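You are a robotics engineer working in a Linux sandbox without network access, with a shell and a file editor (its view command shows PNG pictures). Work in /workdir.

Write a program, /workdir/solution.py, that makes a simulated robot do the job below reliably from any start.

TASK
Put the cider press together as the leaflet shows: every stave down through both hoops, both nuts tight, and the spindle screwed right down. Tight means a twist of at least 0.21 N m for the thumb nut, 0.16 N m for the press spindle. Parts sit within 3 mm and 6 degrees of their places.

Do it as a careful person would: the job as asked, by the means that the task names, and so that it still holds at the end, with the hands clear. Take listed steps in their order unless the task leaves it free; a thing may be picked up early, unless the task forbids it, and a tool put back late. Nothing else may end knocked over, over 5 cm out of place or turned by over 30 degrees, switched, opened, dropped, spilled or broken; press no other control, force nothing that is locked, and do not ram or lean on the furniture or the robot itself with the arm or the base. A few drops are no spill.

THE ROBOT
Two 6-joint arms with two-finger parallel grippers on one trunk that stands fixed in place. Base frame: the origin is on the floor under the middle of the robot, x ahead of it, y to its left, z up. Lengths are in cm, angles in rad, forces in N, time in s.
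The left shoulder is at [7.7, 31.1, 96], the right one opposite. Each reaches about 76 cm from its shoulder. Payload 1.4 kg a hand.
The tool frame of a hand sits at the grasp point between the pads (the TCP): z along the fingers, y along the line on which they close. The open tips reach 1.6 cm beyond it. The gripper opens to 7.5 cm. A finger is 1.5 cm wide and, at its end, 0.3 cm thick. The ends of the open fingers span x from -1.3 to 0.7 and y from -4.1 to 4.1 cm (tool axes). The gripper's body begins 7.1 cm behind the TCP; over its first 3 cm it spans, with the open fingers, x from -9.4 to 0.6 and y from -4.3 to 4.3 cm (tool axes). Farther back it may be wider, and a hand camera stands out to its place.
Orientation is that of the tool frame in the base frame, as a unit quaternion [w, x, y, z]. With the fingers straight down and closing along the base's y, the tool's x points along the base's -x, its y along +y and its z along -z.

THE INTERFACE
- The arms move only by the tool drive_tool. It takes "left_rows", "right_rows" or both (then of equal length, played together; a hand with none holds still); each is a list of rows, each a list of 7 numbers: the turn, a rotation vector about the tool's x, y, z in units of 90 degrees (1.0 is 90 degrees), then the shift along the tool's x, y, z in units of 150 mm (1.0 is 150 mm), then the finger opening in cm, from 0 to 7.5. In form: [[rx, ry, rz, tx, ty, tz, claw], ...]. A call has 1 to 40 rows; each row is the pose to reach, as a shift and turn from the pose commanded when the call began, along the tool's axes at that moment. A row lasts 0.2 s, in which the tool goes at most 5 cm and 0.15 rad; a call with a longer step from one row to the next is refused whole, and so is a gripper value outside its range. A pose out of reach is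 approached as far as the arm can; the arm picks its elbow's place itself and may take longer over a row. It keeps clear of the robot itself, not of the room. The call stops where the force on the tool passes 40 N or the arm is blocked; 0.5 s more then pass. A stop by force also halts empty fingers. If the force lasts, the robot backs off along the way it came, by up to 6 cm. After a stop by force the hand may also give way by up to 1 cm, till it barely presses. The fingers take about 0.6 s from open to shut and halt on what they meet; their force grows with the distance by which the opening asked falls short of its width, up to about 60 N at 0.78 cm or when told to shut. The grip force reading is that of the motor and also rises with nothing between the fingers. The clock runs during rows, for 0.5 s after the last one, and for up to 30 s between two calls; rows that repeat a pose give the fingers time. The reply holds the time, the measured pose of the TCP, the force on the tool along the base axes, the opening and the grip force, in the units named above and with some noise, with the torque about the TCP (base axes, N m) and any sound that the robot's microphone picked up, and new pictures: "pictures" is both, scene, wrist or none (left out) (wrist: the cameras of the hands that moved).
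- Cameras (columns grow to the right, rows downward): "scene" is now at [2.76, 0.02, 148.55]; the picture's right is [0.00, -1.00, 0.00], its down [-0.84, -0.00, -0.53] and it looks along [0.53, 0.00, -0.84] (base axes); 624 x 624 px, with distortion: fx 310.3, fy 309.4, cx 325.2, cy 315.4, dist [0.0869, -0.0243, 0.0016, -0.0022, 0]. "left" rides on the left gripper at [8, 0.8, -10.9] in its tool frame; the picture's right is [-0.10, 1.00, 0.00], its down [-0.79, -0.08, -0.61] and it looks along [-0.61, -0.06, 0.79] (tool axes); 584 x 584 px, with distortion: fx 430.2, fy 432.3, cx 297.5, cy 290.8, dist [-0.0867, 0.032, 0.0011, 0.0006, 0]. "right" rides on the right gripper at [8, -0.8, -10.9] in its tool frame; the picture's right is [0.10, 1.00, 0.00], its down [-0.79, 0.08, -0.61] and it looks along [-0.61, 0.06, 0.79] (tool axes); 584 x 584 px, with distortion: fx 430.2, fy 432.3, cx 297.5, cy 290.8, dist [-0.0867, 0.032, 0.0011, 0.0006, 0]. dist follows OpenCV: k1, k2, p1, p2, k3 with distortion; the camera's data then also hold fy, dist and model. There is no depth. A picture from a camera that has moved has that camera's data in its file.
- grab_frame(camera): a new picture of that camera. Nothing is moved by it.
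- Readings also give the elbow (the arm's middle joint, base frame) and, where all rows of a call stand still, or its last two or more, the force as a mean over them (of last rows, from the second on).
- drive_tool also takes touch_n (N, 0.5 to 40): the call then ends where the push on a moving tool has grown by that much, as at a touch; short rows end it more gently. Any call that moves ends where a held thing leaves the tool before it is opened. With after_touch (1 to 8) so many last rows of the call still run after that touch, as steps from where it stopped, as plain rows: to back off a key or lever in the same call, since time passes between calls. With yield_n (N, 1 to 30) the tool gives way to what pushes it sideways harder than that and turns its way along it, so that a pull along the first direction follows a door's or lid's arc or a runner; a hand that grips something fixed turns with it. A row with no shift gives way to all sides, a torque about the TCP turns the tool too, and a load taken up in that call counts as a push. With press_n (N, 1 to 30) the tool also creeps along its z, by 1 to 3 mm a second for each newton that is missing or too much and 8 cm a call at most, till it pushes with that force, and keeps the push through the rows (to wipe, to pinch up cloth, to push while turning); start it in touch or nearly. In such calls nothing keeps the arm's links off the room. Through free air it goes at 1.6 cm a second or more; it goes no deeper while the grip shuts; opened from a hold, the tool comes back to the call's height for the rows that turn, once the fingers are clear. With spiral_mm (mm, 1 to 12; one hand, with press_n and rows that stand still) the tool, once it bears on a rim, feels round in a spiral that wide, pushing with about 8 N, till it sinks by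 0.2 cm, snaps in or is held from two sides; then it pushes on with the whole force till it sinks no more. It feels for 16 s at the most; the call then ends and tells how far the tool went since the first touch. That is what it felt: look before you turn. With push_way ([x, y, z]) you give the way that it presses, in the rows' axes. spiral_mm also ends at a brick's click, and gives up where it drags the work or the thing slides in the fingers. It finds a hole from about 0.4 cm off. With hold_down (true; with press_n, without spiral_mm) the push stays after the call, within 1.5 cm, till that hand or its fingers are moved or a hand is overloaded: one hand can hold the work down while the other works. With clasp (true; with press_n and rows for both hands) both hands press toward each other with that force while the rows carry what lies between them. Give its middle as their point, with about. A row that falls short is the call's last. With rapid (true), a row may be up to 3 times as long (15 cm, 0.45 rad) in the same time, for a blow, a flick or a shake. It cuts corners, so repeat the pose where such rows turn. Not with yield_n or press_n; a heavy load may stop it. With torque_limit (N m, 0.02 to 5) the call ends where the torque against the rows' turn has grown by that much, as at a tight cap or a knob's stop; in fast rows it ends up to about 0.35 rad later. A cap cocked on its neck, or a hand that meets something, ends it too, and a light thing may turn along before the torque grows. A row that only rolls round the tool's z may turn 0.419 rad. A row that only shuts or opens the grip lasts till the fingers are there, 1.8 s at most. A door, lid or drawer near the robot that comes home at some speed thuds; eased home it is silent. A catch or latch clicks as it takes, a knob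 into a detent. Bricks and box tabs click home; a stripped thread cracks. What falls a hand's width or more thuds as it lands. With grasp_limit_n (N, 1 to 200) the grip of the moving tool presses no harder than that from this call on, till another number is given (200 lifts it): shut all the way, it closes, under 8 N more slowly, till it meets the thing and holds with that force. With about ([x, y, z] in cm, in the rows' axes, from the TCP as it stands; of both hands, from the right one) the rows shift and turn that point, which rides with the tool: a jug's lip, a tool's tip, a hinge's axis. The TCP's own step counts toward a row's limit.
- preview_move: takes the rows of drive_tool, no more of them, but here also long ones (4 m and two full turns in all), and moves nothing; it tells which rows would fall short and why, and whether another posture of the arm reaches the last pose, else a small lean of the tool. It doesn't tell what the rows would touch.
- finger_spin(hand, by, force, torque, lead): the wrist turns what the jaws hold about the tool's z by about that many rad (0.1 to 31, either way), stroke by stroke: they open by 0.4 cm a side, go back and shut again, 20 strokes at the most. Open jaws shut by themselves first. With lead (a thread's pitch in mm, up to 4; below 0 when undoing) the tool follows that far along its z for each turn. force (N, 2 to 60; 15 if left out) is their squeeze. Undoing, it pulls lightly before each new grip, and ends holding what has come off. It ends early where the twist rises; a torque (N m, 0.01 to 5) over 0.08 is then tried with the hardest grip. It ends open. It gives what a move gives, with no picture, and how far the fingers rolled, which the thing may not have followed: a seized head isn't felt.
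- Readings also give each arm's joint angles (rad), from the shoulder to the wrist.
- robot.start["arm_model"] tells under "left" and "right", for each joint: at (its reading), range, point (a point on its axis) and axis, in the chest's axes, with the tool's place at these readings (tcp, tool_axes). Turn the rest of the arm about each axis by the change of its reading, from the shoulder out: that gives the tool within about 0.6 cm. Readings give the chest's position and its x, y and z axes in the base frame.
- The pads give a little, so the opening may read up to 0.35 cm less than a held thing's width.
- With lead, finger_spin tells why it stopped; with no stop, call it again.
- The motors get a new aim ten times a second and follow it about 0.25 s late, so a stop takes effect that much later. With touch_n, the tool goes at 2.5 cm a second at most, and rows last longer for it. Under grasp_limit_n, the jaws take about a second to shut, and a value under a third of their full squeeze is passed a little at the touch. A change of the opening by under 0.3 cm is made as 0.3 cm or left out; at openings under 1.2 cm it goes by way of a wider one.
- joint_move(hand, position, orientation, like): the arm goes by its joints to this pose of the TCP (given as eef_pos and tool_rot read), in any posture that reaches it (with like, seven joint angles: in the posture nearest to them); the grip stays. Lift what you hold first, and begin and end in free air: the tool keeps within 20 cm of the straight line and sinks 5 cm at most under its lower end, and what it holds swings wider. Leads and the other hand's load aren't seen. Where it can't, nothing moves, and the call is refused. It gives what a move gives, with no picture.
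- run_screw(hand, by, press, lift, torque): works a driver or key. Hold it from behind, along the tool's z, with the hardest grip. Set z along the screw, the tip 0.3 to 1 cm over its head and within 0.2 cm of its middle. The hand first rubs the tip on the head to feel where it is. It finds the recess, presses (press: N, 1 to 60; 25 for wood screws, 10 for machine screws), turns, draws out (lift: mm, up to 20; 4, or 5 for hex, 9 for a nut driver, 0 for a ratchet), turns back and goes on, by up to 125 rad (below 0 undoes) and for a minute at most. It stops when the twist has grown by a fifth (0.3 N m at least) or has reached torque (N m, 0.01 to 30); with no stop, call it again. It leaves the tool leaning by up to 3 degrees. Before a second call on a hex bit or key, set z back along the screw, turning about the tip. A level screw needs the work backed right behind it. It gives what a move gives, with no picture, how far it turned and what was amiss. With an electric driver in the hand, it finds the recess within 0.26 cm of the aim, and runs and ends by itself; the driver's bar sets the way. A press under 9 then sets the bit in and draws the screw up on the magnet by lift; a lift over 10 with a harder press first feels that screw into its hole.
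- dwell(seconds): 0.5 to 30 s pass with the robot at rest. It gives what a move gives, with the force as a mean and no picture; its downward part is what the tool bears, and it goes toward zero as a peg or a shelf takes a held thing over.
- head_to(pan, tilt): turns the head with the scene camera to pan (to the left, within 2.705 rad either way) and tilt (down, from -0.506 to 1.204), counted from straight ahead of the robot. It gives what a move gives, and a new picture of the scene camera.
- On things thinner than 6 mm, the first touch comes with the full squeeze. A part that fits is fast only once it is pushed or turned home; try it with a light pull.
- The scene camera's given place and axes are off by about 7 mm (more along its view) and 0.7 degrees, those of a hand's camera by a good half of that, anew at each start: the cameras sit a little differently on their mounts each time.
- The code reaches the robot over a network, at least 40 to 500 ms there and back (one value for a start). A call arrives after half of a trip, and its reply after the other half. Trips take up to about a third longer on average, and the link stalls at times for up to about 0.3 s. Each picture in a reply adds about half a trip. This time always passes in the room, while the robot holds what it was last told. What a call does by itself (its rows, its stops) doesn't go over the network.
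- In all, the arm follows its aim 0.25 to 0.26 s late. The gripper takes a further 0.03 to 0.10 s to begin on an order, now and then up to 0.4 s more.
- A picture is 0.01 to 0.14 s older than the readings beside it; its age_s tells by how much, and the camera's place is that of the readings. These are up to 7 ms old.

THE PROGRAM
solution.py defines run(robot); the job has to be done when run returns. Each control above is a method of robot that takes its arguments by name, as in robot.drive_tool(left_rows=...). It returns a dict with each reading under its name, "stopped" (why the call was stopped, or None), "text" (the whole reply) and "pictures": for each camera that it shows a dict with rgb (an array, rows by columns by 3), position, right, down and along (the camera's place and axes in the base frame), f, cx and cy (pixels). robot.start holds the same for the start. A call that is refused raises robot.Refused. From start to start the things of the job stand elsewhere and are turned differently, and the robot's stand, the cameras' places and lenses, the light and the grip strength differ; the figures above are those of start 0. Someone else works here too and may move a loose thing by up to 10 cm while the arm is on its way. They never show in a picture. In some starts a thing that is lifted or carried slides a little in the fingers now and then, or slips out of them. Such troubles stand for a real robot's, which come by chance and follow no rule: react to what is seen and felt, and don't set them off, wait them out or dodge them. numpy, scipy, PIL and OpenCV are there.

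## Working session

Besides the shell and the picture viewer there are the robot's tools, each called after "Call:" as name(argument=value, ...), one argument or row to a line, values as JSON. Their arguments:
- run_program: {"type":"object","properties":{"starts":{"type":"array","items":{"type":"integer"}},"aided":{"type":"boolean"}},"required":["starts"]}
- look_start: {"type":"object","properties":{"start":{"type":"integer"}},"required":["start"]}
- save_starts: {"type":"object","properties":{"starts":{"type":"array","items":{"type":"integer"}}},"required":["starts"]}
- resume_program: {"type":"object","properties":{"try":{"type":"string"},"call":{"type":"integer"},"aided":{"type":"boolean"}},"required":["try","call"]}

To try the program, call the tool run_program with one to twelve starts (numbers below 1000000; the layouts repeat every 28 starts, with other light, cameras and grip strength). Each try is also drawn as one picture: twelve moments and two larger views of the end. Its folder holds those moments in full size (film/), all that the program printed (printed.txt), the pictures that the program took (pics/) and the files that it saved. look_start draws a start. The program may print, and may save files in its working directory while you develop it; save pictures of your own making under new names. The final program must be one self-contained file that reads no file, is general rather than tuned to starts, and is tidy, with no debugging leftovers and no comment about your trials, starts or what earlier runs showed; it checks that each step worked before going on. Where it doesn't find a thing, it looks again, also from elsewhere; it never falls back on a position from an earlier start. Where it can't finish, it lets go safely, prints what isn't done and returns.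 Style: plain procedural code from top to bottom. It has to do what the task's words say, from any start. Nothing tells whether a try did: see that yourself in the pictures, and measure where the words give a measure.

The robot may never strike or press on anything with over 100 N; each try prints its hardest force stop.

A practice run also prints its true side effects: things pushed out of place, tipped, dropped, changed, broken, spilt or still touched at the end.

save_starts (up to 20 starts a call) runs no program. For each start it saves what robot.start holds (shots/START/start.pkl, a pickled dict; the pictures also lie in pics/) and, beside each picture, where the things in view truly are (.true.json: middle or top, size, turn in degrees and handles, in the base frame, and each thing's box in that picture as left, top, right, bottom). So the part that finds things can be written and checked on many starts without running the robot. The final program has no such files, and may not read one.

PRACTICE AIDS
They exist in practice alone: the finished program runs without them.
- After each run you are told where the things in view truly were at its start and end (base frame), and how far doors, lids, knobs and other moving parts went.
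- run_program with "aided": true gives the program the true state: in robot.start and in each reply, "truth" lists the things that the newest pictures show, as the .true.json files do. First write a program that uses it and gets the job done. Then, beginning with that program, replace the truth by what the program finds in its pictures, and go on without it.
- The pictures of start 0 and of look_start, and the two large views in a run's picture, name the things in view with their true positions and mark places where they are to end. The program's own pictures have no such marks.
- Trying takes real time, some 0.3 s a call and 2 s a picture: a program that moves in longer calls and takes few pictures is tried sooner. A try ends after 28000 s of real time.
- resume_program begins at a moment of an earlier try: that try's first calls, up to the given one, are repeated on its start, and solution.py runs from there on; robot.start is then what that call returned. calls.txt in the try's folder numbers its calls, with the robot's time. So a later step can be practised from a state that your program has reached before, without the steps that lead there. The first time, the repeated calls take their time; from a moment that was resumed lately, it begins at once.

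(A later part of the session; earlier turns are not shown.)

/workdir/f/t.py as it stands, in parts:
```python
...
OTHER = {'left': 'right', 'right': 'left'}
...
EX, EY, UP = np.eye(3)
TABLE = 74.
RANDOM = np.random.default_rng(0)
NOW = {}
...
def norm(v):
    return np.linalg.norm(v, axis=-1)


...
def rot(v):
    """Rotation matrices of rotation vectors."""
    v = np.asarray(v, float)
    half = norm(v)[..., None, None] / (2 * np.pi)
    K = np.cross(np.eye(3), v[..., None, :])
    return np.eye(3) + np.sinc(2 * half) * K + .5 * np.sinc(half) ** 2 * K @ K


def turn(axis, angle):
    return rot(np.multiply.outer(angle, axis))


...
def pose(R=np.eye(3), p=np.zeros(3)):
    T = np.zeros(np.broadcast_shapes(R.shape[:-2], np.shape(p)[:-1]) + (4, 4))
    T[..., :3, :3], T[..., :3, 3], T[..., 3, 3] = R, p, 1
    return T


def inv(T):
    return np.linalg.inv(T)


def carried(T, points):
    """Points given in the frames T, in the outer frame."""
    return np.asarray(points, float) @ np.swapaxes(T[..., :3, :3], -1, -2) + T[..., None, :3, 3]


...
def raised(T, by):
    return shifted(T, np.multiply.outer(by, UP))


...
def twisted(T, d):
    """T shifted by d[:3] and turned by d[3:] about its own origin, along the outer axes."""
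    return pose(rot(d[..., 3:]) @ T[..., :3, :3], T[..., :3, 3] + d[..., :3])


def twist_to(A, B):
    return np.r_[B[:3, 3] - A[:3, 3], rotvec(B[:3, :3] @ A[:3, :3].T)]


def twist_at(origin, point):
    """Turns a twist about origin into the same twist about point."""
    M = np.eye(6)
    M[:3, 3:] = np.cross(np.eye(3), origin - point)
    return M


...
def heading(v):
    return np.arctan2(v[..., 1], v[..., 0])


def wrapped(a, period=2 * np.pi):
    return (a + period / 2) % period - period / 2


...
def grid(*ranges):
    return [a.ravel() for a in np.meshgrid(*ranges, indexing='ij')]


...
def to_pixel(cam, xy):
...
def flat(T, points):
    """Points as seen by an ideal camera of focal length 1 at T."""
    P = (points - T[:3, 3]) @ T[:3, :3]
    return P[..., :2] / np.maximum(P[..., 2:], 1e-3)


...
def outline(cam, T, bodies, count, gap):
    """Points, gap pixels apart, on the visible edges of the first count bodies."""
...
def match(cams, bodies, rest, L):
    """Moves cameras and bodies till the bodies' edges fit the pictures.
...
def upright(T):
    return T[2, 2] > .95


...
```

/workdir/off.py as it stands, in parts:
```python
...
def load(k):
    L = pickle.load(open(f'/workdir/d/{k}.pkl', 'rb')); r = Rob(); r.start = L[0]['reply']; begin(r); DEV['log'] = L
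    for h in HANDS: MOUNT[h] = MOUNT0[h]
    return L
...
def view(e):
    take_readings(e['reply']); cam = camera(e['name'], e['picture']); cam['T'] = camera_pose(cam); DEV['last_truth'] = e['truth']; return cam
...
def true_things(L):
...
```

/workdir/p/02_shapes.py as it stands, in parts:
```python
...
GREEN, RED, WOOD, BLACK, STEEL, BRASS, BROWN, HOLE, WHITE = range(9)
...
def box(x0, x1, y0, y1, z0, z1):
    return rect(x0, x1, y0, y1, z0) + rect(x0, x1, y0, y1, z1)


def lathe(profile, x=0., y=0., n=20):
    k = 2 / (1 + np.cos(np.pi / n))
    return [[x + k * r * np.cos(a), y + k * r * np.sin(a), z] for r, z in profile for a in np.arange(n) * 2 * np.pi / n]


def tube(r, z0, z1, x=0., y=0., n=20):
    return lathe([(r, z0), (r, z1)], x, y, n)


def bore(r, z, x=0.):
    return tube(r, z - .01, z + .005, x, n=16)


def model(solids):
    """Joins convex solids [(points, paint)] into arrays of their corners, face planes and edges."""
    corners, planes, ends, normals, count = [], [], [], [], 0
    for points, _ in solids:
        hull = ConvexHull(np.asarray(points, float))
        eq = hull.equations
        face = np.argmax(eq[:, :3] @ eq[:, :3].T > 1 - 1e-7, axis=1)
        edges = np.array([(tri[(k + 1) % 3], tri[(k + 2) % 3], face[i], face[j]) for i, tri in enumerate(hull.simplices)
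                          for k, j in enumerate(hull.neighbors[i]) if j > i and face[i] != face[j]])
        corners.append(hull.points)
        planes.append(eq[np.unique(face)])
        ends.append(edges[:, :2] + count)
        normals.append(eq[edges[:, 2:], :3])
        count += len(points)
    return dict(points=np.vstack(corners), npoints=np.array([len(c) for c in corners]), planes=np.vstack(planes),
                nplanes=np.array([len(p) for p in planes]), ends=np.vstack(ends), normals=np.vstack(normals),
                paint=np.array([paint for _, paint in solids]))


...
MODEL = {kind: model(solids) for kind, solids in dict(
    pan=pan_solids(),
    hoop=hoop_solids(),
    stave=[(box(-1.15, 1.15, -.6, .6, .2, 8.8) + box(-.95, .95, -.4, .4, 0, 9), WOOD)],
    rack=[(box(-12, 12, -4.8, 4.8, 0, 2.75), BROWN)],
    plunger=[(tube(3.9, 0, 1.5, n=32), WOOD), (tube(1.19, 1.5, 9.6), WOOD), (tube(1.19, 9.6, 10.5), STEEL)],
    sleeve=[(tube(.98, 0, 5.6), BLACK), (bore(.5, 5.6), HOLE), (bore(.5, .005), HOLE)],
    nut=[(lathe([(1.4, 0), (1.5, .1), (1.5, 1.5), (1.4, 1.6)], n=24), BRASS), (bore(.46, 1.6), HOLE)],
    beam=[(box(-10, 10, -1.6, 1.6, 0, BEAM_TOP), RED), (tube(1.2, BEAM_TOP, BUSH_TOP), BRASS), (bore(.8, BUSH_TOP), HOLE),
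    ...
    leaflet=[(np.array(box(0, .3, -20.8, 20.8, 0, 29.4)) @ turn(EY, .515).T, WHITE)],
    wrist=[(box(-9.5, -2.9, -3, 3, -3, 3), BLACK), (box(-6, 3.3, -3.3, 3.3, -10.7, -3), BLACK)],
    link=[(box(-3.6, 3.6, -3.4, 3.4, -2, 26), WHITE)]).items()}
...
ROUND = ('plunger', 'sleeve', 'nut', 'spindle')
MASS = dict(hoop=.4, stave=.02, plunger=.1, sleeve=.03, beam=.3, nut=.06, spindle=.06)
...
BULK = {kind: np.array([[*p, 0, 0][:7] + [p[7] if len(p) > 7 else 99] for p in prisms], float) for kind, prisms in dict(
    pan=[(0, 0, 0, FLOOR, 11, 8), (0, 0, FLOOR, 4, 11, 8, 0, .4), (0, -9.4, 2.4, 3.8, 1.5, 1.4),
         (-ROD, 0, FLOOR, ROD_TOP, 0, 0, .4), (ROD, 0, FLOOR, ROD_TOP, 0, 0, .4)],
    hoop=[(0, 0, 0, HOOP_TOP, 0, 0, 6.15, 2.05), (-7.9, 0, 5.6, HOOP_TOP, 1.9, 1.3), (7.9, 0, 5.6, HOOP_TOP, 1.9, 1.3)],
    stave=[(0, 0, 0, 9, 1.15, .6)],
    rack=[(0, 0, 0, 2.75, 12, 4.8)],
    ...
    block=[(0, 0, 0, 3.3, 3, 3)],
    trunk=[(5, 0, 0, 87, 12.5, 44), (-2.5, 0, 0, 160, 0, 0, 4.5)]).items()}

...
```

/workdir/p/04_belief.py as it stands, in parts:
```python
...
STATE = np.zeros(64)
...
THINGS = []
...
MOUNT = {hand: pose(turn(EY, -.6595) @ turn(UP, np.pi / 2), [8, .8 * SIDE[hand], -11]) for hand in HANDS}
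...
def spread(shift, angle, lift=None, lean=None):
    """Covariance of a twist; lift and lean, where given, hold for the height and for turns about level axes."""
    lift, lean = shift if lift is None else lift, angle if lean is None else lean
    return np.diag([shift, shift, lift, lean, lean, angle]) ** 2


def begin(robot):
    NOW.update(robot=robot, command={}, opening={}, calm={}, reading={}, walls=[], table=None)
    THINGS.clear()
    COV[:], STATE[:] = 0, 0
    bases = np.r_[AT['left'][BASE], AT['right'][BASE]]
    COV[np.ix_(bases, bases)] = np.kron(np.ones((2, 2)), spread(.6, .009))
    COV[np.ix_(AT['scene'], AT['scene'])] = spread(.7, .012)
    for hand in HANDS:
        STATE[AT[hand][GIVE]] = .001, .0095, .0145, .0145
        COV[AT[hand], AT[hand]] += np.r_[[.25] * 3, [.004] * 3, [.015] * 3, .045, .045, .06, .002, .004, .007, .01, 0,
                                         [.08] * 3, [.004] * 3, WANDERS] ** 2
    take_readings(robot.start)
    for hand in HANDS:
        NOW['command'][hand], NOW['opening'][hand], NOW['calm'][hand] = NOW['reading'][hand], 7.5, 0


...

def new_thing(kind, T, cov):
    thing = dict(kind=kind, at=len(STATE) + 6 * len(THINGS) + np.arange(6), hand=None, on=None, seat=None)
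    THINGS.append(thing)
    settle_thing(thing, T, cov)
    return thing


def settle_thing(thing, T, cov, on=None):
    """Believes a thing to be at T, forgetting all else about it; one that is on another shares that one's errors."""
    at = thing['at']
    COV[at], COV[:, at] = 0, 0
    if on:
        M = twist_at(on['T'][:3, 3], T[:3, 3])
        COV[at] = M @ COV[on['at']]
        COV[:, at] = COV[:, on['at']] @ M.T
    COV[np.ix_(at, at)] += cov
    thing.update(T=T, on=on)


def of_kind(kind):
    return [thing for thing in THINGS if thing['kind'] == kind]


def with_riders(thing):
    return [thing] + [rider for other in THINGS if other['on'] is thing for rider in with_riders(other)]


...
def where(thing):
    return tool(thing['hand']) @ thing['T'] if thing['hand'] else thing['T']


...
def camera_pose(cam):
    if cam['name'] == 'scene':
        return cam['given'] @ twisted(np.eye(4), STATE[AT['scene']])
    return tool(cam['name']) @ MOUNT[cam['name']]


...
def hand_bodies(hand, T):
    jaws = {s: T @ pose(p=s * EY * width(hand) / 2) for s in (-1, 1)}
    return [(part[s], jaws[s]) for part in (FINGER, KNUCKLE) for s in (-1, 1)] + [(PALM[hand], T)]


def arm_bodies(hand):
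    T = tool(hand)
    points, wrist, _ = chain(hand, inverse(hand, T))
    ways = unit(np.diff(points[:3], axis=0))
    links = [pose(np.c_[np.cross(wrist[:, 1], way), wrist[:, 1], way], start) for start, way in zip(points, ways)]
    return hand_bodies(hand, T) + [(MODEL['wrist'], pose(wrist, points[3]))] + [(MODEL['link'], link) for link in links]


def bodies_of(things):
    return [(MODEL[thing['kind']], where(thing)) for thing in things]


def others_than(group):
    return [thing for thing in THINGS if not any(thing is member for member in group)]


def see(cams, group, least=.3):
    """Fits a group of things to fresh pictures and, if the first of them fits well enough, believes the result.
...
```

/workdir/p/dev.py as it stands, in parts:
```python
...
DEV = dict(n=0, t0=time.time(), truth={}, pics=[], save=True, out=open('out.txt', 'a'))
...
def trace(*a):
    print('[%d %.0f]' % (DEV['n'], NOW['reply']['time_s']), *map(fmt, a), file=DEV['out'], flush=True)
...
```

```bash
cd /workdir; python - <<'EOF'
s=open('p/02_shapes.py').read()
s=s.replace('''    corners, planes, ends, normals, count = [], [], [], [], 0
    for points, _ in solids:
        hull = ConvexHull(np.asarray(points, float))
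''','''    corners, planes, ends, normals, areas, count = [], [], [], [], [], 0
    for points, _ in solids:
        hull = ConvexHull(np.asarray(points, float))
        areas.append(hull.area)
''')
s=s.replace("paint=np.array([paint for _, paint in solids]))","paint=np.array([paint for _, paint in solids]), corners=corners, areas=areas)")
s=s.replace('''    nut=[(lathe([(1.4, 0), (1.5, .1), (1.5, 1.5), (1.4, 1.6)], n=24), BRASS), (bore(.46, 1.6), HOLE)],''',
'''    nut=[(lathe([(1.4, .5), (1.5, .6), (1.5, 1.5), (1.4, 1.6)], n=24), BRASS), (tube(1., 0, .5), BRASS), (bore(.46, 1.6), HOLE)],''')
s=s.replace('''    wrist=[(box(''','''    trunk=[(box(-8, 17.5, -44, 44, 70, 86), BLACK)] + [(tube(6.5, 86, 101, 6, y, 8), BLACK) for y in (-30, 30)],
    wrist=[(box(''')
s=s.replace('''    trunk=[(5, 0, 0, 87''','''    leaflet=[(x, 0, 0, top, 2.5, 21) for x, top in ((2.5, 9), (7.5, 18), (12.5, 26))],
    trunk=[(5, 0, 0, 87''')
open('p/02_shapes.py','w').write(s)
s=open('p/04_belief.py').read()
s=s.replace('''def new_thing(kind, T, cov):
    thing = dict(kind=kind, at=len(STATE) + 6 * len(THINGS) + np.arange(6), hand=None, on=None, seat=None)
    THINGS.append(thing)
    settle_thing(thing, T, cov)
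    return thing
''','''def new_thing(kind, T=np.eye(4), on=None):
    THINGS.append(dict(kind=kind, at=len(STATE) + 6 * len(THINGS) + np.arange(6), T=T, on=on, hand=None, seat=None, lost=True))
    return THINGS[-1]
''')
s=s.replace("thing.update(T=T, on=on)","thing.update(T=T, on=on, hand=None, lost=False)")
s=s.replace("return [thing for thing in THINGS if not any(thing is member for member in group)]","return [thing for thing in THINGS if not thing['lost'] and not any(thing is member for member in group)]")
s=s.replace("walls=[], table=None)","walls=[], table=None, green=False)")
open('p/04_belief.py','w').write(s)
EOF
cat > p/06_find.py <<'EOF'


# ---------------------------------------------------------------- finding things by their colours

# For each paint, the ranges of log green, log red / green and log blue / green, taken against the table.
SHADES = np.array([[[-.55, .3], [-.1, .06], [-.06, .05]], [[-2, .3], [.55, 2], [-.3, .4]], [[-1, .35], [.17, .55], [-.4, -.02]],
                   [[-4, -.6], [-.1, .2], [-.06, .35]], [[-.9, .45], [.02, .22], [.07, .3]], [[-.8, .4], [-.05, .36], [-1.3, -.08]],
                   [[-1.3, -.2], [.2, .48], [-.25, .02]], [[-4, -.6], [-.1, 2], [-2, .4]], [[.02, 1], [.03, .3], [.05, .35]]])
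ZOOM = 260.
CELLS = np.array([[x, y, TABLE] for y in np.arange(-130, 130.) for x in np.arange(-40, 140.)]).reshape(260, 180, 3)
# The ways in which things can rest: turns from upright.
RESTS = dict(stave=[0 * EX, 1.57 * EX, 1.57 * EY], sleeve=[0 * EX, 1.57 * EX], nut=[0 * EX, np.pi * EX, 1.57 * EX],
             plunger=[0 * EX, 1.864 * EX], spindle=[1.28 * EX, np.pi * EX], beam=[0 * EX, 1.57 * EX, 2.8 * EX], hoop=[0 * EX, np.pi * EX])


def add_colours(cam):
    """Adds an undistorted picture of how much each pixel looks like each paint."""
    cam['mid'] = int(ZOOM * cam['size'][0] / cam['f'][0] / 1.9)
    axis = np.arange(-cam['mid'], cam['mid'] + 1) / ZOOM
    uv = to_pixel(cam, np.stack(np.meshgrid(axis, axis), -1)).astype(np.float32)
    r, g, b = cv2.split(np.log(cv2.remap(cv2.GaussianBlur(cam['rgb'], (0, 0), cam['f'][0] / 450), uv, None, cv2.INTER_LINEAR) + 5))
    shade = np.dstack([g, r - g, b - g])
    table = (g > 4.4) & (shade[..., 1:] < -.05).all(2)
    if table.sum() > 1500 or cam['name'] not in NOW['tint']:
        NOW['tint'][cam['name']] = np.median(shade[table], 0) if table.any() else np.array([5.2, -.12, -.17])
    shade -= NOW['tint'][cam['name']]
    cam['looks'] = np.array([np.clip(.5 + np.minimum(shade - low, high - shade) / [.2, .05, .05], 0, 1).prod(2)
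                             for low, high in SHADES.transpose(0, 2, 1)], np.float32)
    cam['beyond'] = g < 1.7


def pixels(cam, points):
    """Row and column of points in the undistorted picture."""
    xy = np.clip(np.rint(flat(cam['T'], points) * ZOOM + cam['mid']), 0, 2 * cam['mid']).astype(int)
    return xy[..., 1], xy[..., 0]


def drawn(cam, bodies, grow=0):
    """For each paint, the pixels of the undistorted picture that solids of that paint cover."""
    masks = np.zeros(cam['looks'].shape, np.uint8)
    for m, T in bodies:
        for corners, paint in zip(m['corners'], m['paint']):
            xy = np.clip(flat(cam['T'], carried(T, corners)), -20, 20)
            if (np.abs(xy) < 20).all(1).sum() > 2:
                cv2.fillConvexPoly(masks[paint], cv2.convexHull(((xy * ZOOM + cam['mid']) * 8).astype(np.int32)), 1, cv2.LINE_8, 3)
    return np.array([cv2.dilate(mask, np.ones((2 * grow + 1,) * 2)) for mask in masks]) if grow else masks


def map_table(cam):
    """Adds what a picture shows of the table to its outline, and walls off what lies beside and behind it."""
    add_colours(cam)
    NOW['green'] = NOW['green'] | (cam['looks'][GREEN][pixels(cam, CELLS)] > .6)
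    _, labels, stats, _ = cv2.connectedComponentsWithStats(cv2.erode(NOW['green'].astype(np.uint8), np.ones((3, 3))))
    if len(stats) > 1:
        centre, size, angle = cv2.minAreaRect(CELLS[labels == 1 + stats[1:, 4].argmax()][:, :2].astype(np.float32))
        towards = np.radians(angle + 90 * (size[0] > size[1]))
        towards += np.pi * (np.cos(towards - heading(np.array(centre))) < 0)
        deep, wide = np.sort(size) / 2
        NOW['table'] = pose(turn(UP, towards), [*centre, TABLE]), np.array([deep, wide])
        walls = [(deep + 15, 0, 10, 150), (0, wide + 15, 150, 10), (0, -wide - 15, 150, 10)]
        NOW['walls'] = [(np.array([[x, y, -TABLE, 100, a, b, 0, 99] for x, y, a, b in walls]), NOW['table'][0])]


def inland(points):
    """How far points are inside the table's edges."""
    T, half = NOW['table']
    return (half - np.abs((points - T[:3, 3]) @ T[:3, :2])).min(-1)


def evidence(cam):
    """For each paint and pixel: up to 1 if it looks like that paint and no known thing accounts for it, and -1 if it is table."""
    T, half = NOW['table']
    top = carried(T, np.transpose(grid(*(np.linspace(-h, h, 30) for h in half), [0, 8])))
    robot = arm_bodies('left') + arm_bodies('right') + [(MODEL['trunk'], np.eye(4))]
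    if cam['name'] != 'scene':
        robot = hand_bodies(cam['name'], cam['T'] @ inv(MOUNT[cam['name']])) + arm_bodies(OTHER[cam['name']])
    region = np.zeros(cam['beyond'].shape, np.uint8)
    cv2.fillConvexPoly(region, cv2.convexHull(np.transpose(pixels(cam, top)[::-1]).astype(np.int32)), 1)
    known = drawn(cam, bodies_of(others_than([])), 2)
    blind = cam['beyond'] | (region == 0) | drawn(cam, robot, 6).any(0) | (known[WHITE] > 0)
    known[BROWN] = known[WOOD] = known[BROWN] | known[WOOD]
    explained = np.maximum((cam['looks'] * known).max(0), .5 * known.any(0))
    return (np.maximum(cam['looks'] - explained, 0) - cam['looks'][GREEN] * (1 - explained)) * ~blind


def likeness(cam, signs, bodies):
    """How well bodies account for the evidence, without leaving more of their colours around them."""
    masks = drawn(cam, bodies)
    masks[[GREEN, HOLE]] = 0
    inside = masks.any(0)
    around = (cv2.dilate(inside.astype(np.uint8), np.ones((9, 9))) > cv2.dilate(inside.astype(np.uint8), np.ones((3, 3))))
    if not around.any():
        return 0.
    main = masks.sum((1, 2)).argmax()
    return np.where(masks[:, inside], signs[:, inside], -1).max(0).mean() - np.maximum(signs[main][around], 0).mean()


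def floor_under(points):
    """The height of what a loose part would rest on at some points."""
    height = np.full(len(points), TABLE)
    for thing in others_than([]):
        if thing['kind'] in ('pan', 'rack'):
            _, _, _, top, a, b = BULK[thing['kind']][0, :6]
            height[(np.abs(carried(inv(thing['T']), points)[:, :2]) < [a, b]).all(1)] = TABLE + top
    return height


def resting(kind, way, middles, yaws):
    """Poses of a thing that rests in one way on some points."""
    corners = MODEL[kind]['points'] @ rot(way).T
    base = (corners.min(0) + corners.max(0)) / 2 * [1, 1, 0] + corners[:, 2].min() * UP
    return pose(turn(UP, yaws), middles) @ pose(rot(way), -base)


def guesses(cam, signs, kind, bodies, ways):
    """The likeliest poses of a thing, which with all that is on it is made up of bodies."""
    solids = [(carried(T, corners), paint, area) for m, T in bodies for corners, paint, area in zip(m['corners'], m['paint'], m['areas'])]
    share = np.array([area * (paint not in (GREEN, HOLE)) for _, paint, area in solids])
    drawn_from = [solids[i] for i in np.searchsorted(np.cumsum(share) / share.sum(), (np.arange(70) + .5) / 70)]
    inner = np.array([RANDOM.dirichlet(np.full(len(corners), 1.5 / len(corners))) @ corners for corners, _, _ in drawn_from])
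    paints = np.array([paint for _, paint, _ in drawn_from])
    T, half = NOW['table']
    spots = carried(T, np.transpose(grid(*(np.arange(-h, h, .7) for h in half), [0])))
    spots[:, 2] = floor_under(spots) if kind in MASS else TABLE
    found = []
    for way in ways:
        near = spots[np.maximum(signs[paints, *pixels(cam, carried(resting(kind, way, spots, 0.), inner))], 0).mean(1) > .03]
        yaws = [0.] if kind in ROUND and abs(rot(way)[2, 2]) > .9 else np.radians(np.arange(0, 360, 10))
        poses = np.array([resting(kind, way, near, yaw) for yaw in yaws])
        score = np.array([signs[paints, *pixels(cam, carried(some, inner))].mean(1) for some in poses])
        for _ in range(6 * (len(near) > 0)):
            i, j = np.unravel_index(score.argmax(), score.shape)
            found.append((score[i, j], poses[i, j]))
            score[np.ix_(np.abs(wrapped(np.subtract(yaws, yaws[i]))) < .6, norm(near - near[j]) < 3)] = -1
    found.sort(key=lambda item: -item[0])
    return [T for score, T in found[:8] if score > max(.1, .5 * found[0][0])]


def spot(thing, cam, any_way=False):
    """Searches a picture for a lost thing with all that is on it, and tells whether it was found."""
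    kind, group = thing['kind'], with_riders(thing)
    cam['T'] = camera_pose(cam)
    if 'looks' not in cam:
        add_colours(cam)
    signs, own = evidence(cam), [(MODEL[other['kind']], inv(thing['T']) @ other['T']) for other in group]
    starts = [(T, None) for T in guesses(cam, signs, kind, own, RESTS.get(kind, [0 * EX])[:None if any_way else 1])]
    starts += [(raised(block['T'], .55), block) for block in of_kind('block') if kind == 'spindle' and not block['lost']]
    rest, best = bodies_of(others_than([])), (0, None, None)
    for start, on in starts:
        bodies = [(m, start @ T) for m, T in own]
        L = np.vstack([np.zeros((6, 6))] + [twist_at(start[:3, 3], T[:3, 3]) @ np.sqrt(spread(.6, .08, .1, .01)) for _, T in bodies])
        u, _, points, worth = match([cam], bodies, lambda cam, T: rest, L)
        T = twisted(start, L[6:12] @ u)
        like, edges = likeness(cam, signs, [(m, T @ D) for m, D in own]), points @ worth / max(points.sum(), 1)
        trace_spot(kind, T, like, edges)
        if like > .2 and edges > .25 and like + edges > best[0]:
            best = like + edges, T, on
    _, T, on = best
    if T is not None:
        for other, (_, D) in zip(group, own):
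            if other is thing:
                settle_thing(thing, T, spread(.06, .01) if on else spread(1.5, .05, .1 * any_way, .03 * any_way), on)
            else:
                settle_thing(other, T @ D, spread(.06, .01, .02), other['on'])
        see([cam], group + others_than(group), 0.)
    return T is not None
EOF
sed -i "s/table=None, green=False)/table=None, green=False, tint={})/" p/04_belief.py
cat >> p/dev.py <<'EOF'
def trace_spot(kind, T, like, edges): DEV.setdefault('spots', []).append((kind, T, like, edges)); trace('    spot', kind, T[:3, 3], '%.0f' % np.degrees(heading(T[:3, 0])), like, edges)
EOF
cat > t6.py <<'EOF'
from off import *
def make_things():
    for kind in ('leaflet', 'pan', 'rack'): t = new_thing(kind)
    for x, y in zip(*grid(np.arange(-2, 3) * 4.6, [-2.6, 2.6])): new_thing('stave', pose(p=[x, y, .6]), t)
    for kind in ('hoop', 'beam', 'plunger', 'block', 'spindle', 'sleeve', 'sleeve', 'nut', 'nut'): new_thing(kind)
tiles = []
for k in map(int, sys.argv[1:]):
    L = load(k); make_things(); t0 = time.time()
    for i in (1, 2, 3): map_table(view(L[i]))
    cam = view(L[2 if k == 11 else 3]); truth = true_things(L); s = ''
    for t in THINGS:
        if t['lost'] and not t['on']:
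            DEV['spots'] = []; ok = spot(t, cam); sp = sorted(DEV['spots'], key=lambda a: -a[2] - a[3])
            tr = [T for kk, T, _ in truth if kk == t['kind'] and kk != 'spindle']
            other = [a for a in sp[1:] if norm(a[1][:3, 3] - sp[0][1][:3, 3]) > 3]
            s += ' %s:' % t['kind'][:3] + ('%.2f/%.2f' % sp[0][2:] if sp else '-') + ('' if ok else ' MISS')
            if other and t['kind'] not in ('sleeve', 'nut'): s += '(%.2f/%.2f)' % other[0][2:]
            if ok and tr:
                T = min(tr, key=lambda T: norm(T[:3, 3] - t['T'][:3, 3])); d = twist_to(T, t['T'])
                yaw = 0 if t['kind'] in ROUND else wrapped(d[5], 2 * np.pi if t['kind'] == 'pan' else np.pi)
                if norm(d[:3]) > 3.5 and t['kind'] != 'nut' or abs(yaw) > .1: s += ' BAD%s' % d
    print(k, '%.0fs' % (time.time() - t0), s, flush=True)
    im = cam['rgb'][..., ::-1].astype(np.uint8).copy(); im = cv2.resize(im, None, fx=1.5, fy=1.5); B = bodies_of(others_than([])); e = outline(cam, camera_pose(cam), B, len(B), 2.5)
    for p in (e['uv'] + .5) * 1.5 - .5: im[int(p[1] + .5), int(p[0] + .5)] = 255, 0, 0
    T, half = NOW['table']; cv2.polylines(im, [(to_pixel(cam, flat(camera_pose(cam), carried(T, np.array([[-1, -1, 0], [1, -1, 0], [1, 1, 0], [-1, 1, 0]]) * np.r_[half, 0]))) * 1.5).astype(np.int32)], True, (0, 255, 255))
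    cv2.imwrite(f'v/det{k}.png', im[280:640, 120:860])
EOF
OMP_NUM_THREADS=1 python t6.py 0 1 4 11
```

```text
0 11s  lea:0.31/0.12 MISS(0.30/0.05) pan:0.87/0.55(0.41/0.10) rac:0.85/0.48 hoo:0.29/0.06 MISS(0.19/0.09) bea:0.74/0.63(0.44/0.42) plu:0.53/0.54(0.15/0.09) blo:0.45/0.49(0.02/0.02) spi:0.29/0.14 MISS(0.19/0.18) sle:0.34/0.57 sle:0.26/0.53 nut:0.58/0.54 nut:0.34/0.36
1 10s  lea:0.45/0.11 MISS(0.27/0.04) pan:0.84/0.50(0.45/0.23) rac:0.83/0.43(0.24/0.11) hoo:0.48/0.06 MISS(0.27/0.12) bea:0.74/0.60(0.38/0.39) plu:0.77/0.60(0.38/0.11) blo:0.61/0.45 spi:0.58/0.34(0.38/0.50) sle:0.31/0.50 sle:0.19/0.50 MISS nut:0.91/0.58 nut:0.85/0.55
4 11s  lea:0.26/0.14 MISS(0.22/0.15) pan:0.84/0.46(0.38/0.09) rac:0.86/0.45(0.25/0.11) hoo:0.46/0.06 MISS(0.33/0.11) bea:0.74/0.45(0.42/0.33) plu:0.84/0.54(0.09/0.10) blo:0.03/0.02 MISS(0.01/0.02) spi:0.58/0.40(0.40/0.21) sle:0.28/0.52 sle:0.23/0.26 BAD[-17.52 -6.68 -0.00 -0.00 -0.00 1.34] nut:0.13/0.35 MISS nut:0.17/0.41 MISS
11 10s  lea:0.31/0.06 MISS(0.26/0.04) pan:0.89/0.53(0.42/0.04) rac:0.89/0.44(0.36/0.04) hoo:0.53/0.05 MISS(0.29/0.06) bea:0.76/0.46(0.57/0.38) plu:0.22/0.03 MISS(0.15/0.07) blo:0.18/0.02 MISS spi:0.65/0.40(0.44/0.15) sle:0.14/0.27 MISS sle:0.20/0.16 MISS nut:0.36/0.16 MISS nut:0.33/0.14 MISS
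```

```bash
cd /workdir; cat > t7.py <<'EOF'
from off import *
rows = []
for k in map(int, sys.argv[1:]):
    L = load(k)
    for i in (1, 2, 3): map_table(view(L[i]))
    cam = view(L[3]); add_colours(cam); s = evidence(cam); m = cam['mid']
    c = lambda a: a[m - 150:m + 50, m - 170:m + 170]
    uv = to_pixel(cam, np.stack(np.meshgrid(*[np.arange(-m, m + 1) / ZOOM] * 2), -1)).astype(np.float32)
    ims = [c(cv2.remap(cam['rgb'][..., ::-1].copy(), uv, None, 1))] + [np.repeat(c(s[p])[..., None] * 127 + 128, 3, 2) for p in (RED, WOOD, BLACK, STEEL, BRASS, BROWN, WHITE)]
    rows += [np.hstack(ims[:4]), np.hstack(ims[4:])]
cv2.imwrite('v/a.png', cv2.resize(np.vstack(rows), None, fx=1.3, fy=1.3, interpolation=0))
EOF
OMP_NUM_THREADS=1 python t7.py 0 4
```

```text
[ WARN:0@2.680] global loadsave.cpp:1063 imwrite_ Unsupported depth image for selected encoder is fallbacked to CV_8U.
```

View /workdir/v/a.png

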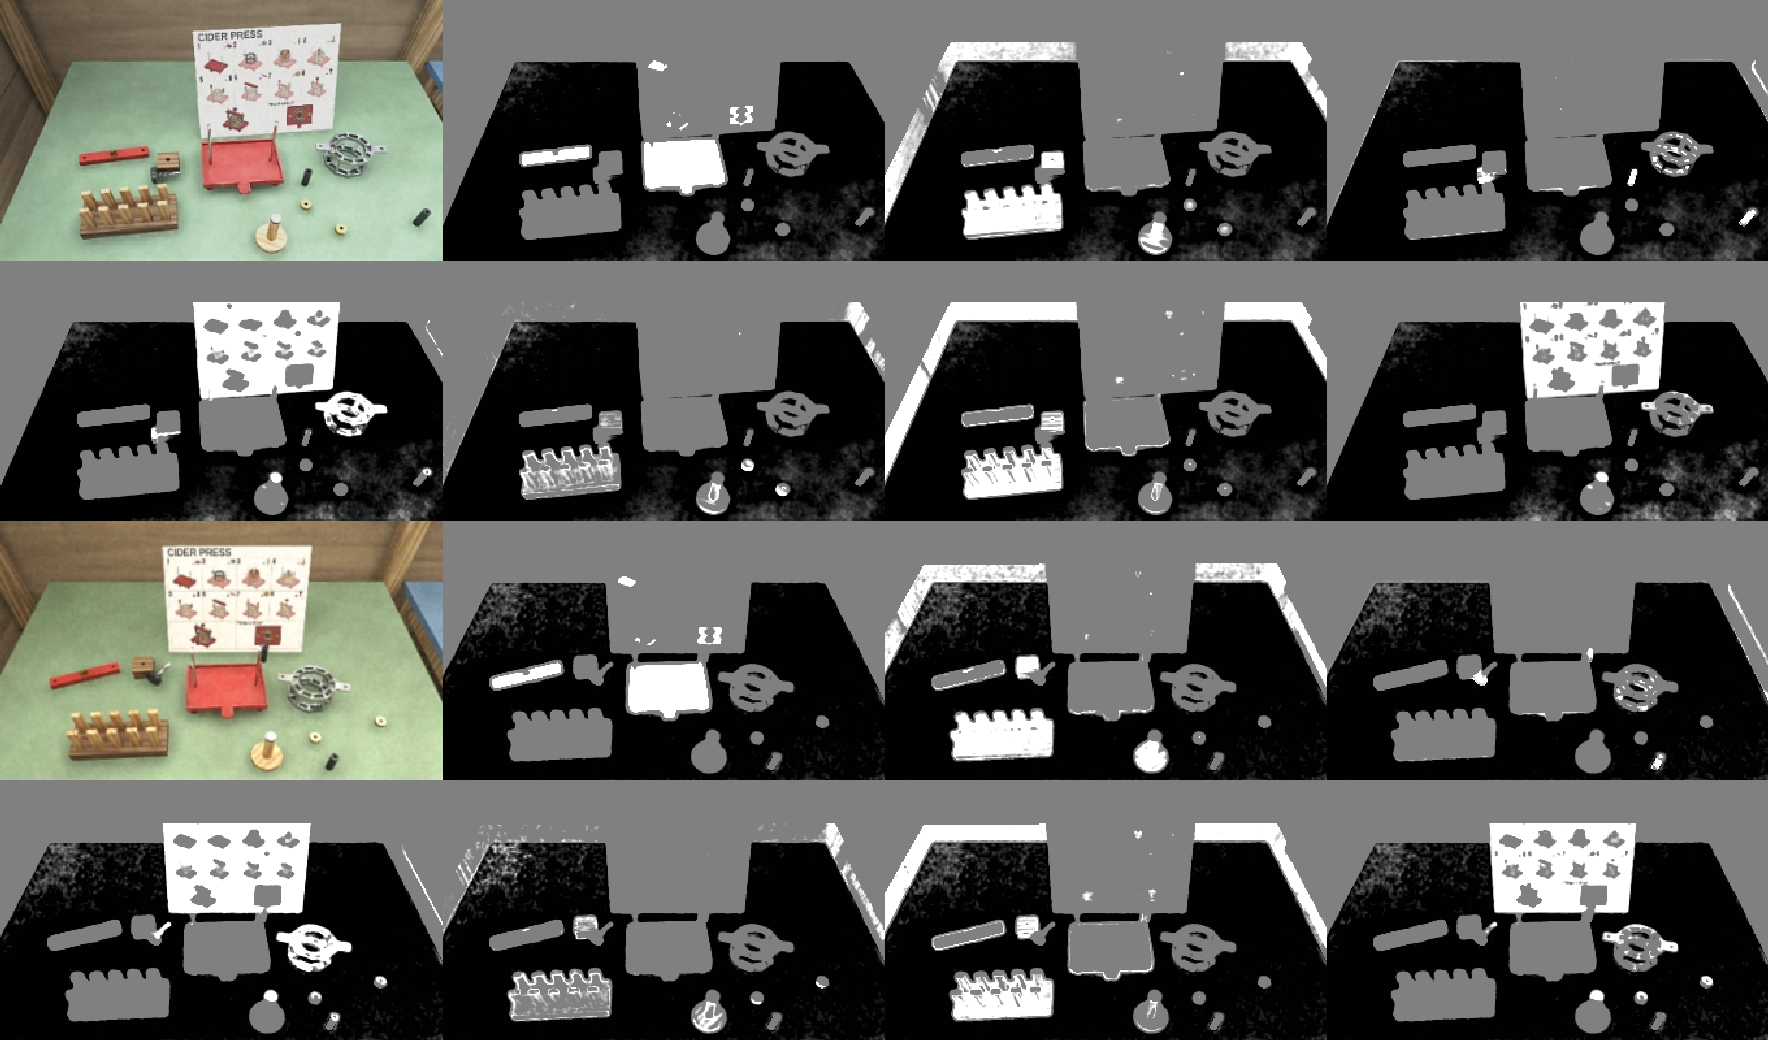

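```bash
cd /workdir; python - <<'EOF'
s=open('p/06_find.py').read()
s=s.replace("""    cam['beyond'] = g < 1.7
""","""    cam['looks'][BRASS] = np.maximum(cam['looks'][BRASS], .6 * cam['looks'][WHITE])
    cam['beyond'] = g < 1.7
""")
s=s.replace("for h in half), [0, 8])))","for h in half), [0])))")
s=s.replace("""    blind = cam['beyond'] | (region == 0) | drawn(cam, robot, 6).any(0) | (known[WHITE] > 0)
    known[BROWN] = known[WOOD] = known[BROWN] | known[WOOD]
    explained = np.maximum((cam['looks'] * known).max(0), .5 * known.any(0))
    return (np.maximum(cam['looks'] - explained, 0) - cam['looks'][GREEN] * (1 - explained)) * ~blind
""","""    known[BROWN] = known[WOOD] = known[BROWN] | known[WOOD]
    looks, green = cam['looks'], cam['looks'][GREEN]
    explained = np.maximum((looks * known).max(0), .4 * known.any(0))
    signs = np.maximum(np.maximum(looks, .3 * (1 - green)) - explained, 0) - green * (1 - explained)
    signs[:WHITE, region == 0] = signs[RED, known[WHITE] > 0] = 0
    return signs * ~(cam['beyond'] | drawn(cam, robot, 6).any(0))
""")
s=s.replace("RANDOM.dirichlet(np.full(len(corners), 1.5 / len(corners))) @ corners for","RANDOM.dirichlet([1, 1, 1]) @ RANDOM.permutation(corners)[:3] for")
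s=s.replace("(np.arange(70) + .5) / 70","np.arange(.005, 1, .01)")
s=s.replace("""0).mean(1) > .03]""","""0).mean(1) > .08]""")
open('p/06_find.py','w').write(s)
EOF
export OMP_NUM_THREADS=1; python t6.py 0 1 2 3 4 5 6 7 8 9 10 11 12 13 > f/a.txt & python t6.py 14 15 16 17 18 19 20 21 22 23 24 25 26 27 > f/b.txt; wait; cat f/a.txt f/b.txt | sed 's/0\././g'
```

```text
0 18s  lea:.21/.03 MISS(.18/.05) pan:.79/.55(.41/.10) rac:.87/.47(.44/.36) hoo:.43/.08 MISS(.28/.10) bea:.82/.62(.45/.40) plu:.63/.55(.16/.15) blo:.50/.51 spi:.40/.18 MISS(.32/.19) sle:.43/.55 sle:.28/.53 nut:.64/.54 nut:.38/.35
1 16s  lea:.21/.07 MISS(.20/.06) pan:.87/.50(.45/.22) rac:.86/.43(.43/.32) hoo:.42/.06 MISS(.17/.09) bea:.82/.60(.51/.38) plu:.81/.60(.37/.12) blo:.68/.43 spi:.35/.48(.44/.27) sle:.33/.50 sle:.17/.46 MISS nut:.90/.58 nut:.86/.55
2 17s  lea:.22/.06 MISS(.15/.12) pan:.89/.54(.33/.14) rac:.88/.47(.37/.11) hoo:.30/.09 MISS(.22/.08) bea:.80/.63(.47/.42) plu:.76/.59(.40/.15) blo:.72/.49 spi:.47/.35(.34/.47) sle:.29/.51 sle:.31/.52 nut:.87/.48 nut:.31/.02 MISS
3 18s  lea:.18/.19 MISS(.24/.06) pan:.87/.60(.13/.17) rac:.90/.47(.46/.33) hoo:.35/.10 MISS(.08/.08) bea:.82/.61(.54/.44) plu:.90/.58(.38/.16) blo:.75/.67 spi:.36/.31(.41/.18) sle:.42/.65 sle:.33/.52 nut:.97/.53 nut:.68/.50
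4 18s  lea:.20/.29 MISS(.26/.16) pan:.81/.46(.10/.10) rac:.89/.45(.45/.35) hoo:.44/.04 MISS(.36/.09) bea:.82/.45(.43/.32) plu:.88/.51(.25/.12) blo:.60/.52 spi:.47/.32(.42/.18) sle:.37/.52 sle:.27/.15 MISS nut:.30/.09 MISS nut:.30/.09 MISS
5 18s  lea:.23/.05 MISS(.15/.07) pan:.78/.46(.37/.13) rac:.90/.42(.45/.28) hoo:.44/.05 MISS(.25/.07) bea:.83/.38(.49/.24) plu:.88/.57(.57/.20) blo:.67/.45 spi:.43/.40(.47/.24) sle:.21/.47 sle:.17/.48 MISS nut:.96/.50 nut:.89/.44
6 18s  lea:.18/.11 MISS(.11/.15) pan:.84/.47(.27/.09) rac:.88/.42(.44/.34) hoo:.38/.06 MISS(.16/.10) bea:.80/.51(.58/.32) plu:.88/.50 blo:.62/.61 spi:.47/.23(.24/.40) sle:.34/.51 sle:.22/.49 nut:.92/.49 nut:.92/.40
7 22s  lea:.15/.14 MISS(.12/.10) pan:.89/.51(.32/.24) rac:.83/.40(.44/.32) hoo:.41/.02 MISS(.40/.01) bea:.76/.45(.44/.28) plu:.50/.49(.33/.15) blo:.59/.54 spi:.35/.07 MISS(.23/.13) sle:.28/.48 sle:.10/.39 MISS nut:.43/.26 nut:.19/.33 MISS
8 18s  lea:.19/.17 MISS(.25/.06) pan:.84/.48(.42/.19) rac:.86/.45(.40/.32) hoo:.27/.11 MISS(.13/.09) bea:.73/.51(.53/.40) plu:.88/.56(.29/.15) blo:.60/.58 spi:.43/.35(.31/.32) sle:.36/.57 sle:.10/.48 MISS nut:.96/.50 nut:.84/.47
9 16s  lea:.29/.35(.26/.03) pan:.83/.44(.42/.06) rac:.85/.40(.41/.28) hoo:.35/.08 MISS(.31/.07) bea:.75/.46(.59/.37) plu:.83/.50(.62/.21) blo:.71/.35 spi:.49/.39(.48/.26) sle:.14/.44 MISS sle:.14/.44 MISS nut:.98/.45 nut:.89/.41
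10 19s  lea:.23/.08 MISS(.23/.05) pan:.74/.55(.41/.17) rac:.89/.49(.44/.37) hoo:.34/.09 MISS(.21/.11) bea:.82/.57(.49/.33) plu:.88/.58(.16/.13) blo:.63/.67 spi:.32/.35(.34/.07) sle:.42/.53 sle:.35/.55 nut:.96/.58 nut:.93/.59
11 17s  lea:.22/.07 MISS(.23/.05) pan:.84/.53(.34/.25) rac:.90/.44(.14/.08) hoo:.45/.07 MISS(.32/.11) bea:.80/.47(.62/.38) plu:.14/.19 MISS(.21/.10) blo:.73/.58 spi:.67/.34(.57/.25) sle:.33/.10 MISS sle:.19/.24 MISS nut:.36/.15 MISS nut:.36/.15 MISS
12 18s  lea:.21/.10 MISS(.26/.05) pan:.87/.54(.30/.24) rac:.86/.43(.52/.31) hoo:.37/.07 MISS(.10/.09) bea:.80/.53(.45/.35) plu:.91/.53(.29/.17) blo:.70/.61 spi:.43/.23 MISS(.34/.16) sle:.30/.50 sle:.14/.46 MISS nut:.84/.46 nut:.77/.47
13 15s  lea:.30/.39(.26/.05) pan:.87/.53(.51/.27) rac:.86/.39(.39/.28) hoo:.62/.27 bea:.76/.39(.58/.31) plu:.89/.55(.39/.18) blo:.68/.59 spi:.41/.24 MISS(.13/.27) sle:.32/.50 sle:.22/.45 nut:.92/.45 nut:.57/.42
14 19s  lea:.20/.07 MISS(.19/.06) pan:.87/.57(.42/.20) rac:.88/.46(.49/.37) hoo:.38/.06 MISS(.18/.10) bea:.82/.58(.50/.39) plu:.72/.60(.38/.17) blo:.65/.64 spi:.46/.26(.37/.17) sle:.38/.49 sle:.46/.34 nut:.94/.42 nut:.83/.47
15 18s  lea:.38/.17 MISS(.15/.08) pan:.87/.55(.34/.09) rac:.90/.47(.52/.38) hoo:.22/.09 MISS(.19/.10) bea:.80/.50(.53/.36) plu:.89/.54(.30/.11) blo:.63/.57 spi:.65/.33(.50/.16) sle:.30/.48 sle:.26/.51 nut:.98/.46 nut:.86/.47
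16 19s  lea:.18/.12 MISS(.11/.06) pan:.92/.51(.15/.10) rac:.90/.45(.49/.36) hoo:.39/.07 MISS(.25/.11) bea:.82/.55(.56/.37) plu:.87/.57(.24/.13) blo:.70/.64 spi:.45/.54(.41/.20) sle:.30/.52 sle:.24/.52 nut:.97/.47 nut:.88/.43
17 19s  lea:.24/.06 MISS(.13/.10) pan:.85/.57 rac:.81/.48(.08/.13) hoo:.32/.10 MISS(.32/.09) bea:.79/.55(.51/.37) plu:.73/.57(.29/.17) blo:.68/.49 spi:.37/.57(.38/.19) sle:.37/.56 sle:.13/.52 BAD[-12.73 1.05 -.00 -.00 -.00 .98] nut:.92/.45 nut:.66/.45
18 17s  lea:.21/.06 MISS(.21/.04) pan:.76/.59(.38/.25) rac:.89/.44(.29/.16) hoo:.33/.10 MISS(.37/.06) bea:.79/.53(.57/.35) plu:.66/.55(.36/.15) blo:.68/.62 spi:.33/.09 MISS(.20/.19) sle:.39/.44 sle:.25/.50 nut:.94/.46 nut:.84/.43
19 14s  lea:.29/.38(.24/.06) pan:.89/.52(.43/.21) rac:.91/.43(.45/.30) hoo:.60/.30 bea:.81/.52(.53/.29) plu:.90/.56(.52/.19) blo:.67/.47 spi:.10/.50 MISS(.13/.20) sle:.48/.66 sle:.42/.55 nut:.97/.59 nut:.93/.53
20 14s  lea:.61/.37(.20/.07) pan:.89/.53(.38/.22) rac:.84/.40(.40/.28) hoo:.45/.27 bea:.79/.49(.61/.45) plu:.87/.60(.34/.15) blo:.69/.53(.26/.13) spi:.50/.63(.24/.36) sle:.46/.51 sle:.32/.51 nut:.82/.42 nut:.43/.40
21 16s  lea:.24/.30(.23/.02) pan:.83/.47(.11/.04) rac:.90/.45 hoo:.41/.05 MISS bea:.81/.38(.51/.28) plu:.88/.55(.52/.12) blo:.65/.45 spi:.41/.43(.28/.46) sle:.35/.47 sle:.28/.39 nut:.93/.50 nut:.94/.45
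22 17s  lea:.15/.14 MISS(.15/.10) pan:.92/.53(.32/.21) rac:.92/.45(.45/.32) hoo:.36/.07 MISS(.23/.09) bea:.82/.63(.42/.31) plu:.87/.53(.46/.17) blo:.70/.68 spi:.40/.30(.51/.14) sle:.39/.63 sle:.45/.48 nut:.97/.56 nut:.23/.10 MISS
23 17s  lea:.15/.15 MISS(.10/.14) pan:.89/.53(.32/.15) rac:.90/.45(.45/.33) hoo:.36/.05 MISS(.25/.08) bea:.78/.58(.43/.33) plu:.83/.51(.42/.17) blo:.78/.61 spi:.36/.18 MISS(.41/.13) sle:.38/.52 sle:.28/.33 nut:.97/.50 nut:.94/.37
24 18s  lea:.26/.23 MISS(.18/.06) pan:.88/.58(.29/.21) rac:.87/.49(.23/.08) hoo:.39/.07 MISS(.33/.09) bea:.78/.61(.47/.39) plu:.92/.63(.38/.15) blo:.70/.49 spi:.33/.57(.38/.20) sle:.46/.56 sle:.42/.56 nut:.99/.55 nut:.83/.57
25 17s  lea:.21/.16 MISS(.15/.06) pan:.89/.50(.45/.21) rac:.91/.45(.43/.33) hoo:.41/.05 MISS(.30/.10) bea:.79/.55(.53/.41) plu:.92/.59(.34/.16) blo:.66/.45 spi:.38/.50(.36/.19) sle:.29/.52 sle:.35/.43 nut:.95/.45 nut:.56/.47
26 12s  lea:.67/.49(.22/.16) pan:.88/.48 rac:.89/.45(.49/.22) hoo:.64/.28 bea:.80/.58(.50/.37) plu:.82/.56(.46/.17) blo:.71/.38 spi:.35/.43(.39/.36) sle:.48/.66 sle:.52/.53 nut:.87/.53 nut:.45/.52
27 19s  lea:.24/.04 MISS(.13/.12) pan:.91/.56(.40/.23) rac:.89/.46 hoo:.41/.04 MISS(.24/.10) bea:.82/.49(.57/.37) plu:.91/.53(.12/.16) blo:.70/.66 spi:.49/.61(.42/.22) sle:.42/.47 sle:.43/.38 nut:.75/.43 nut:.24/.09 MISS
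```

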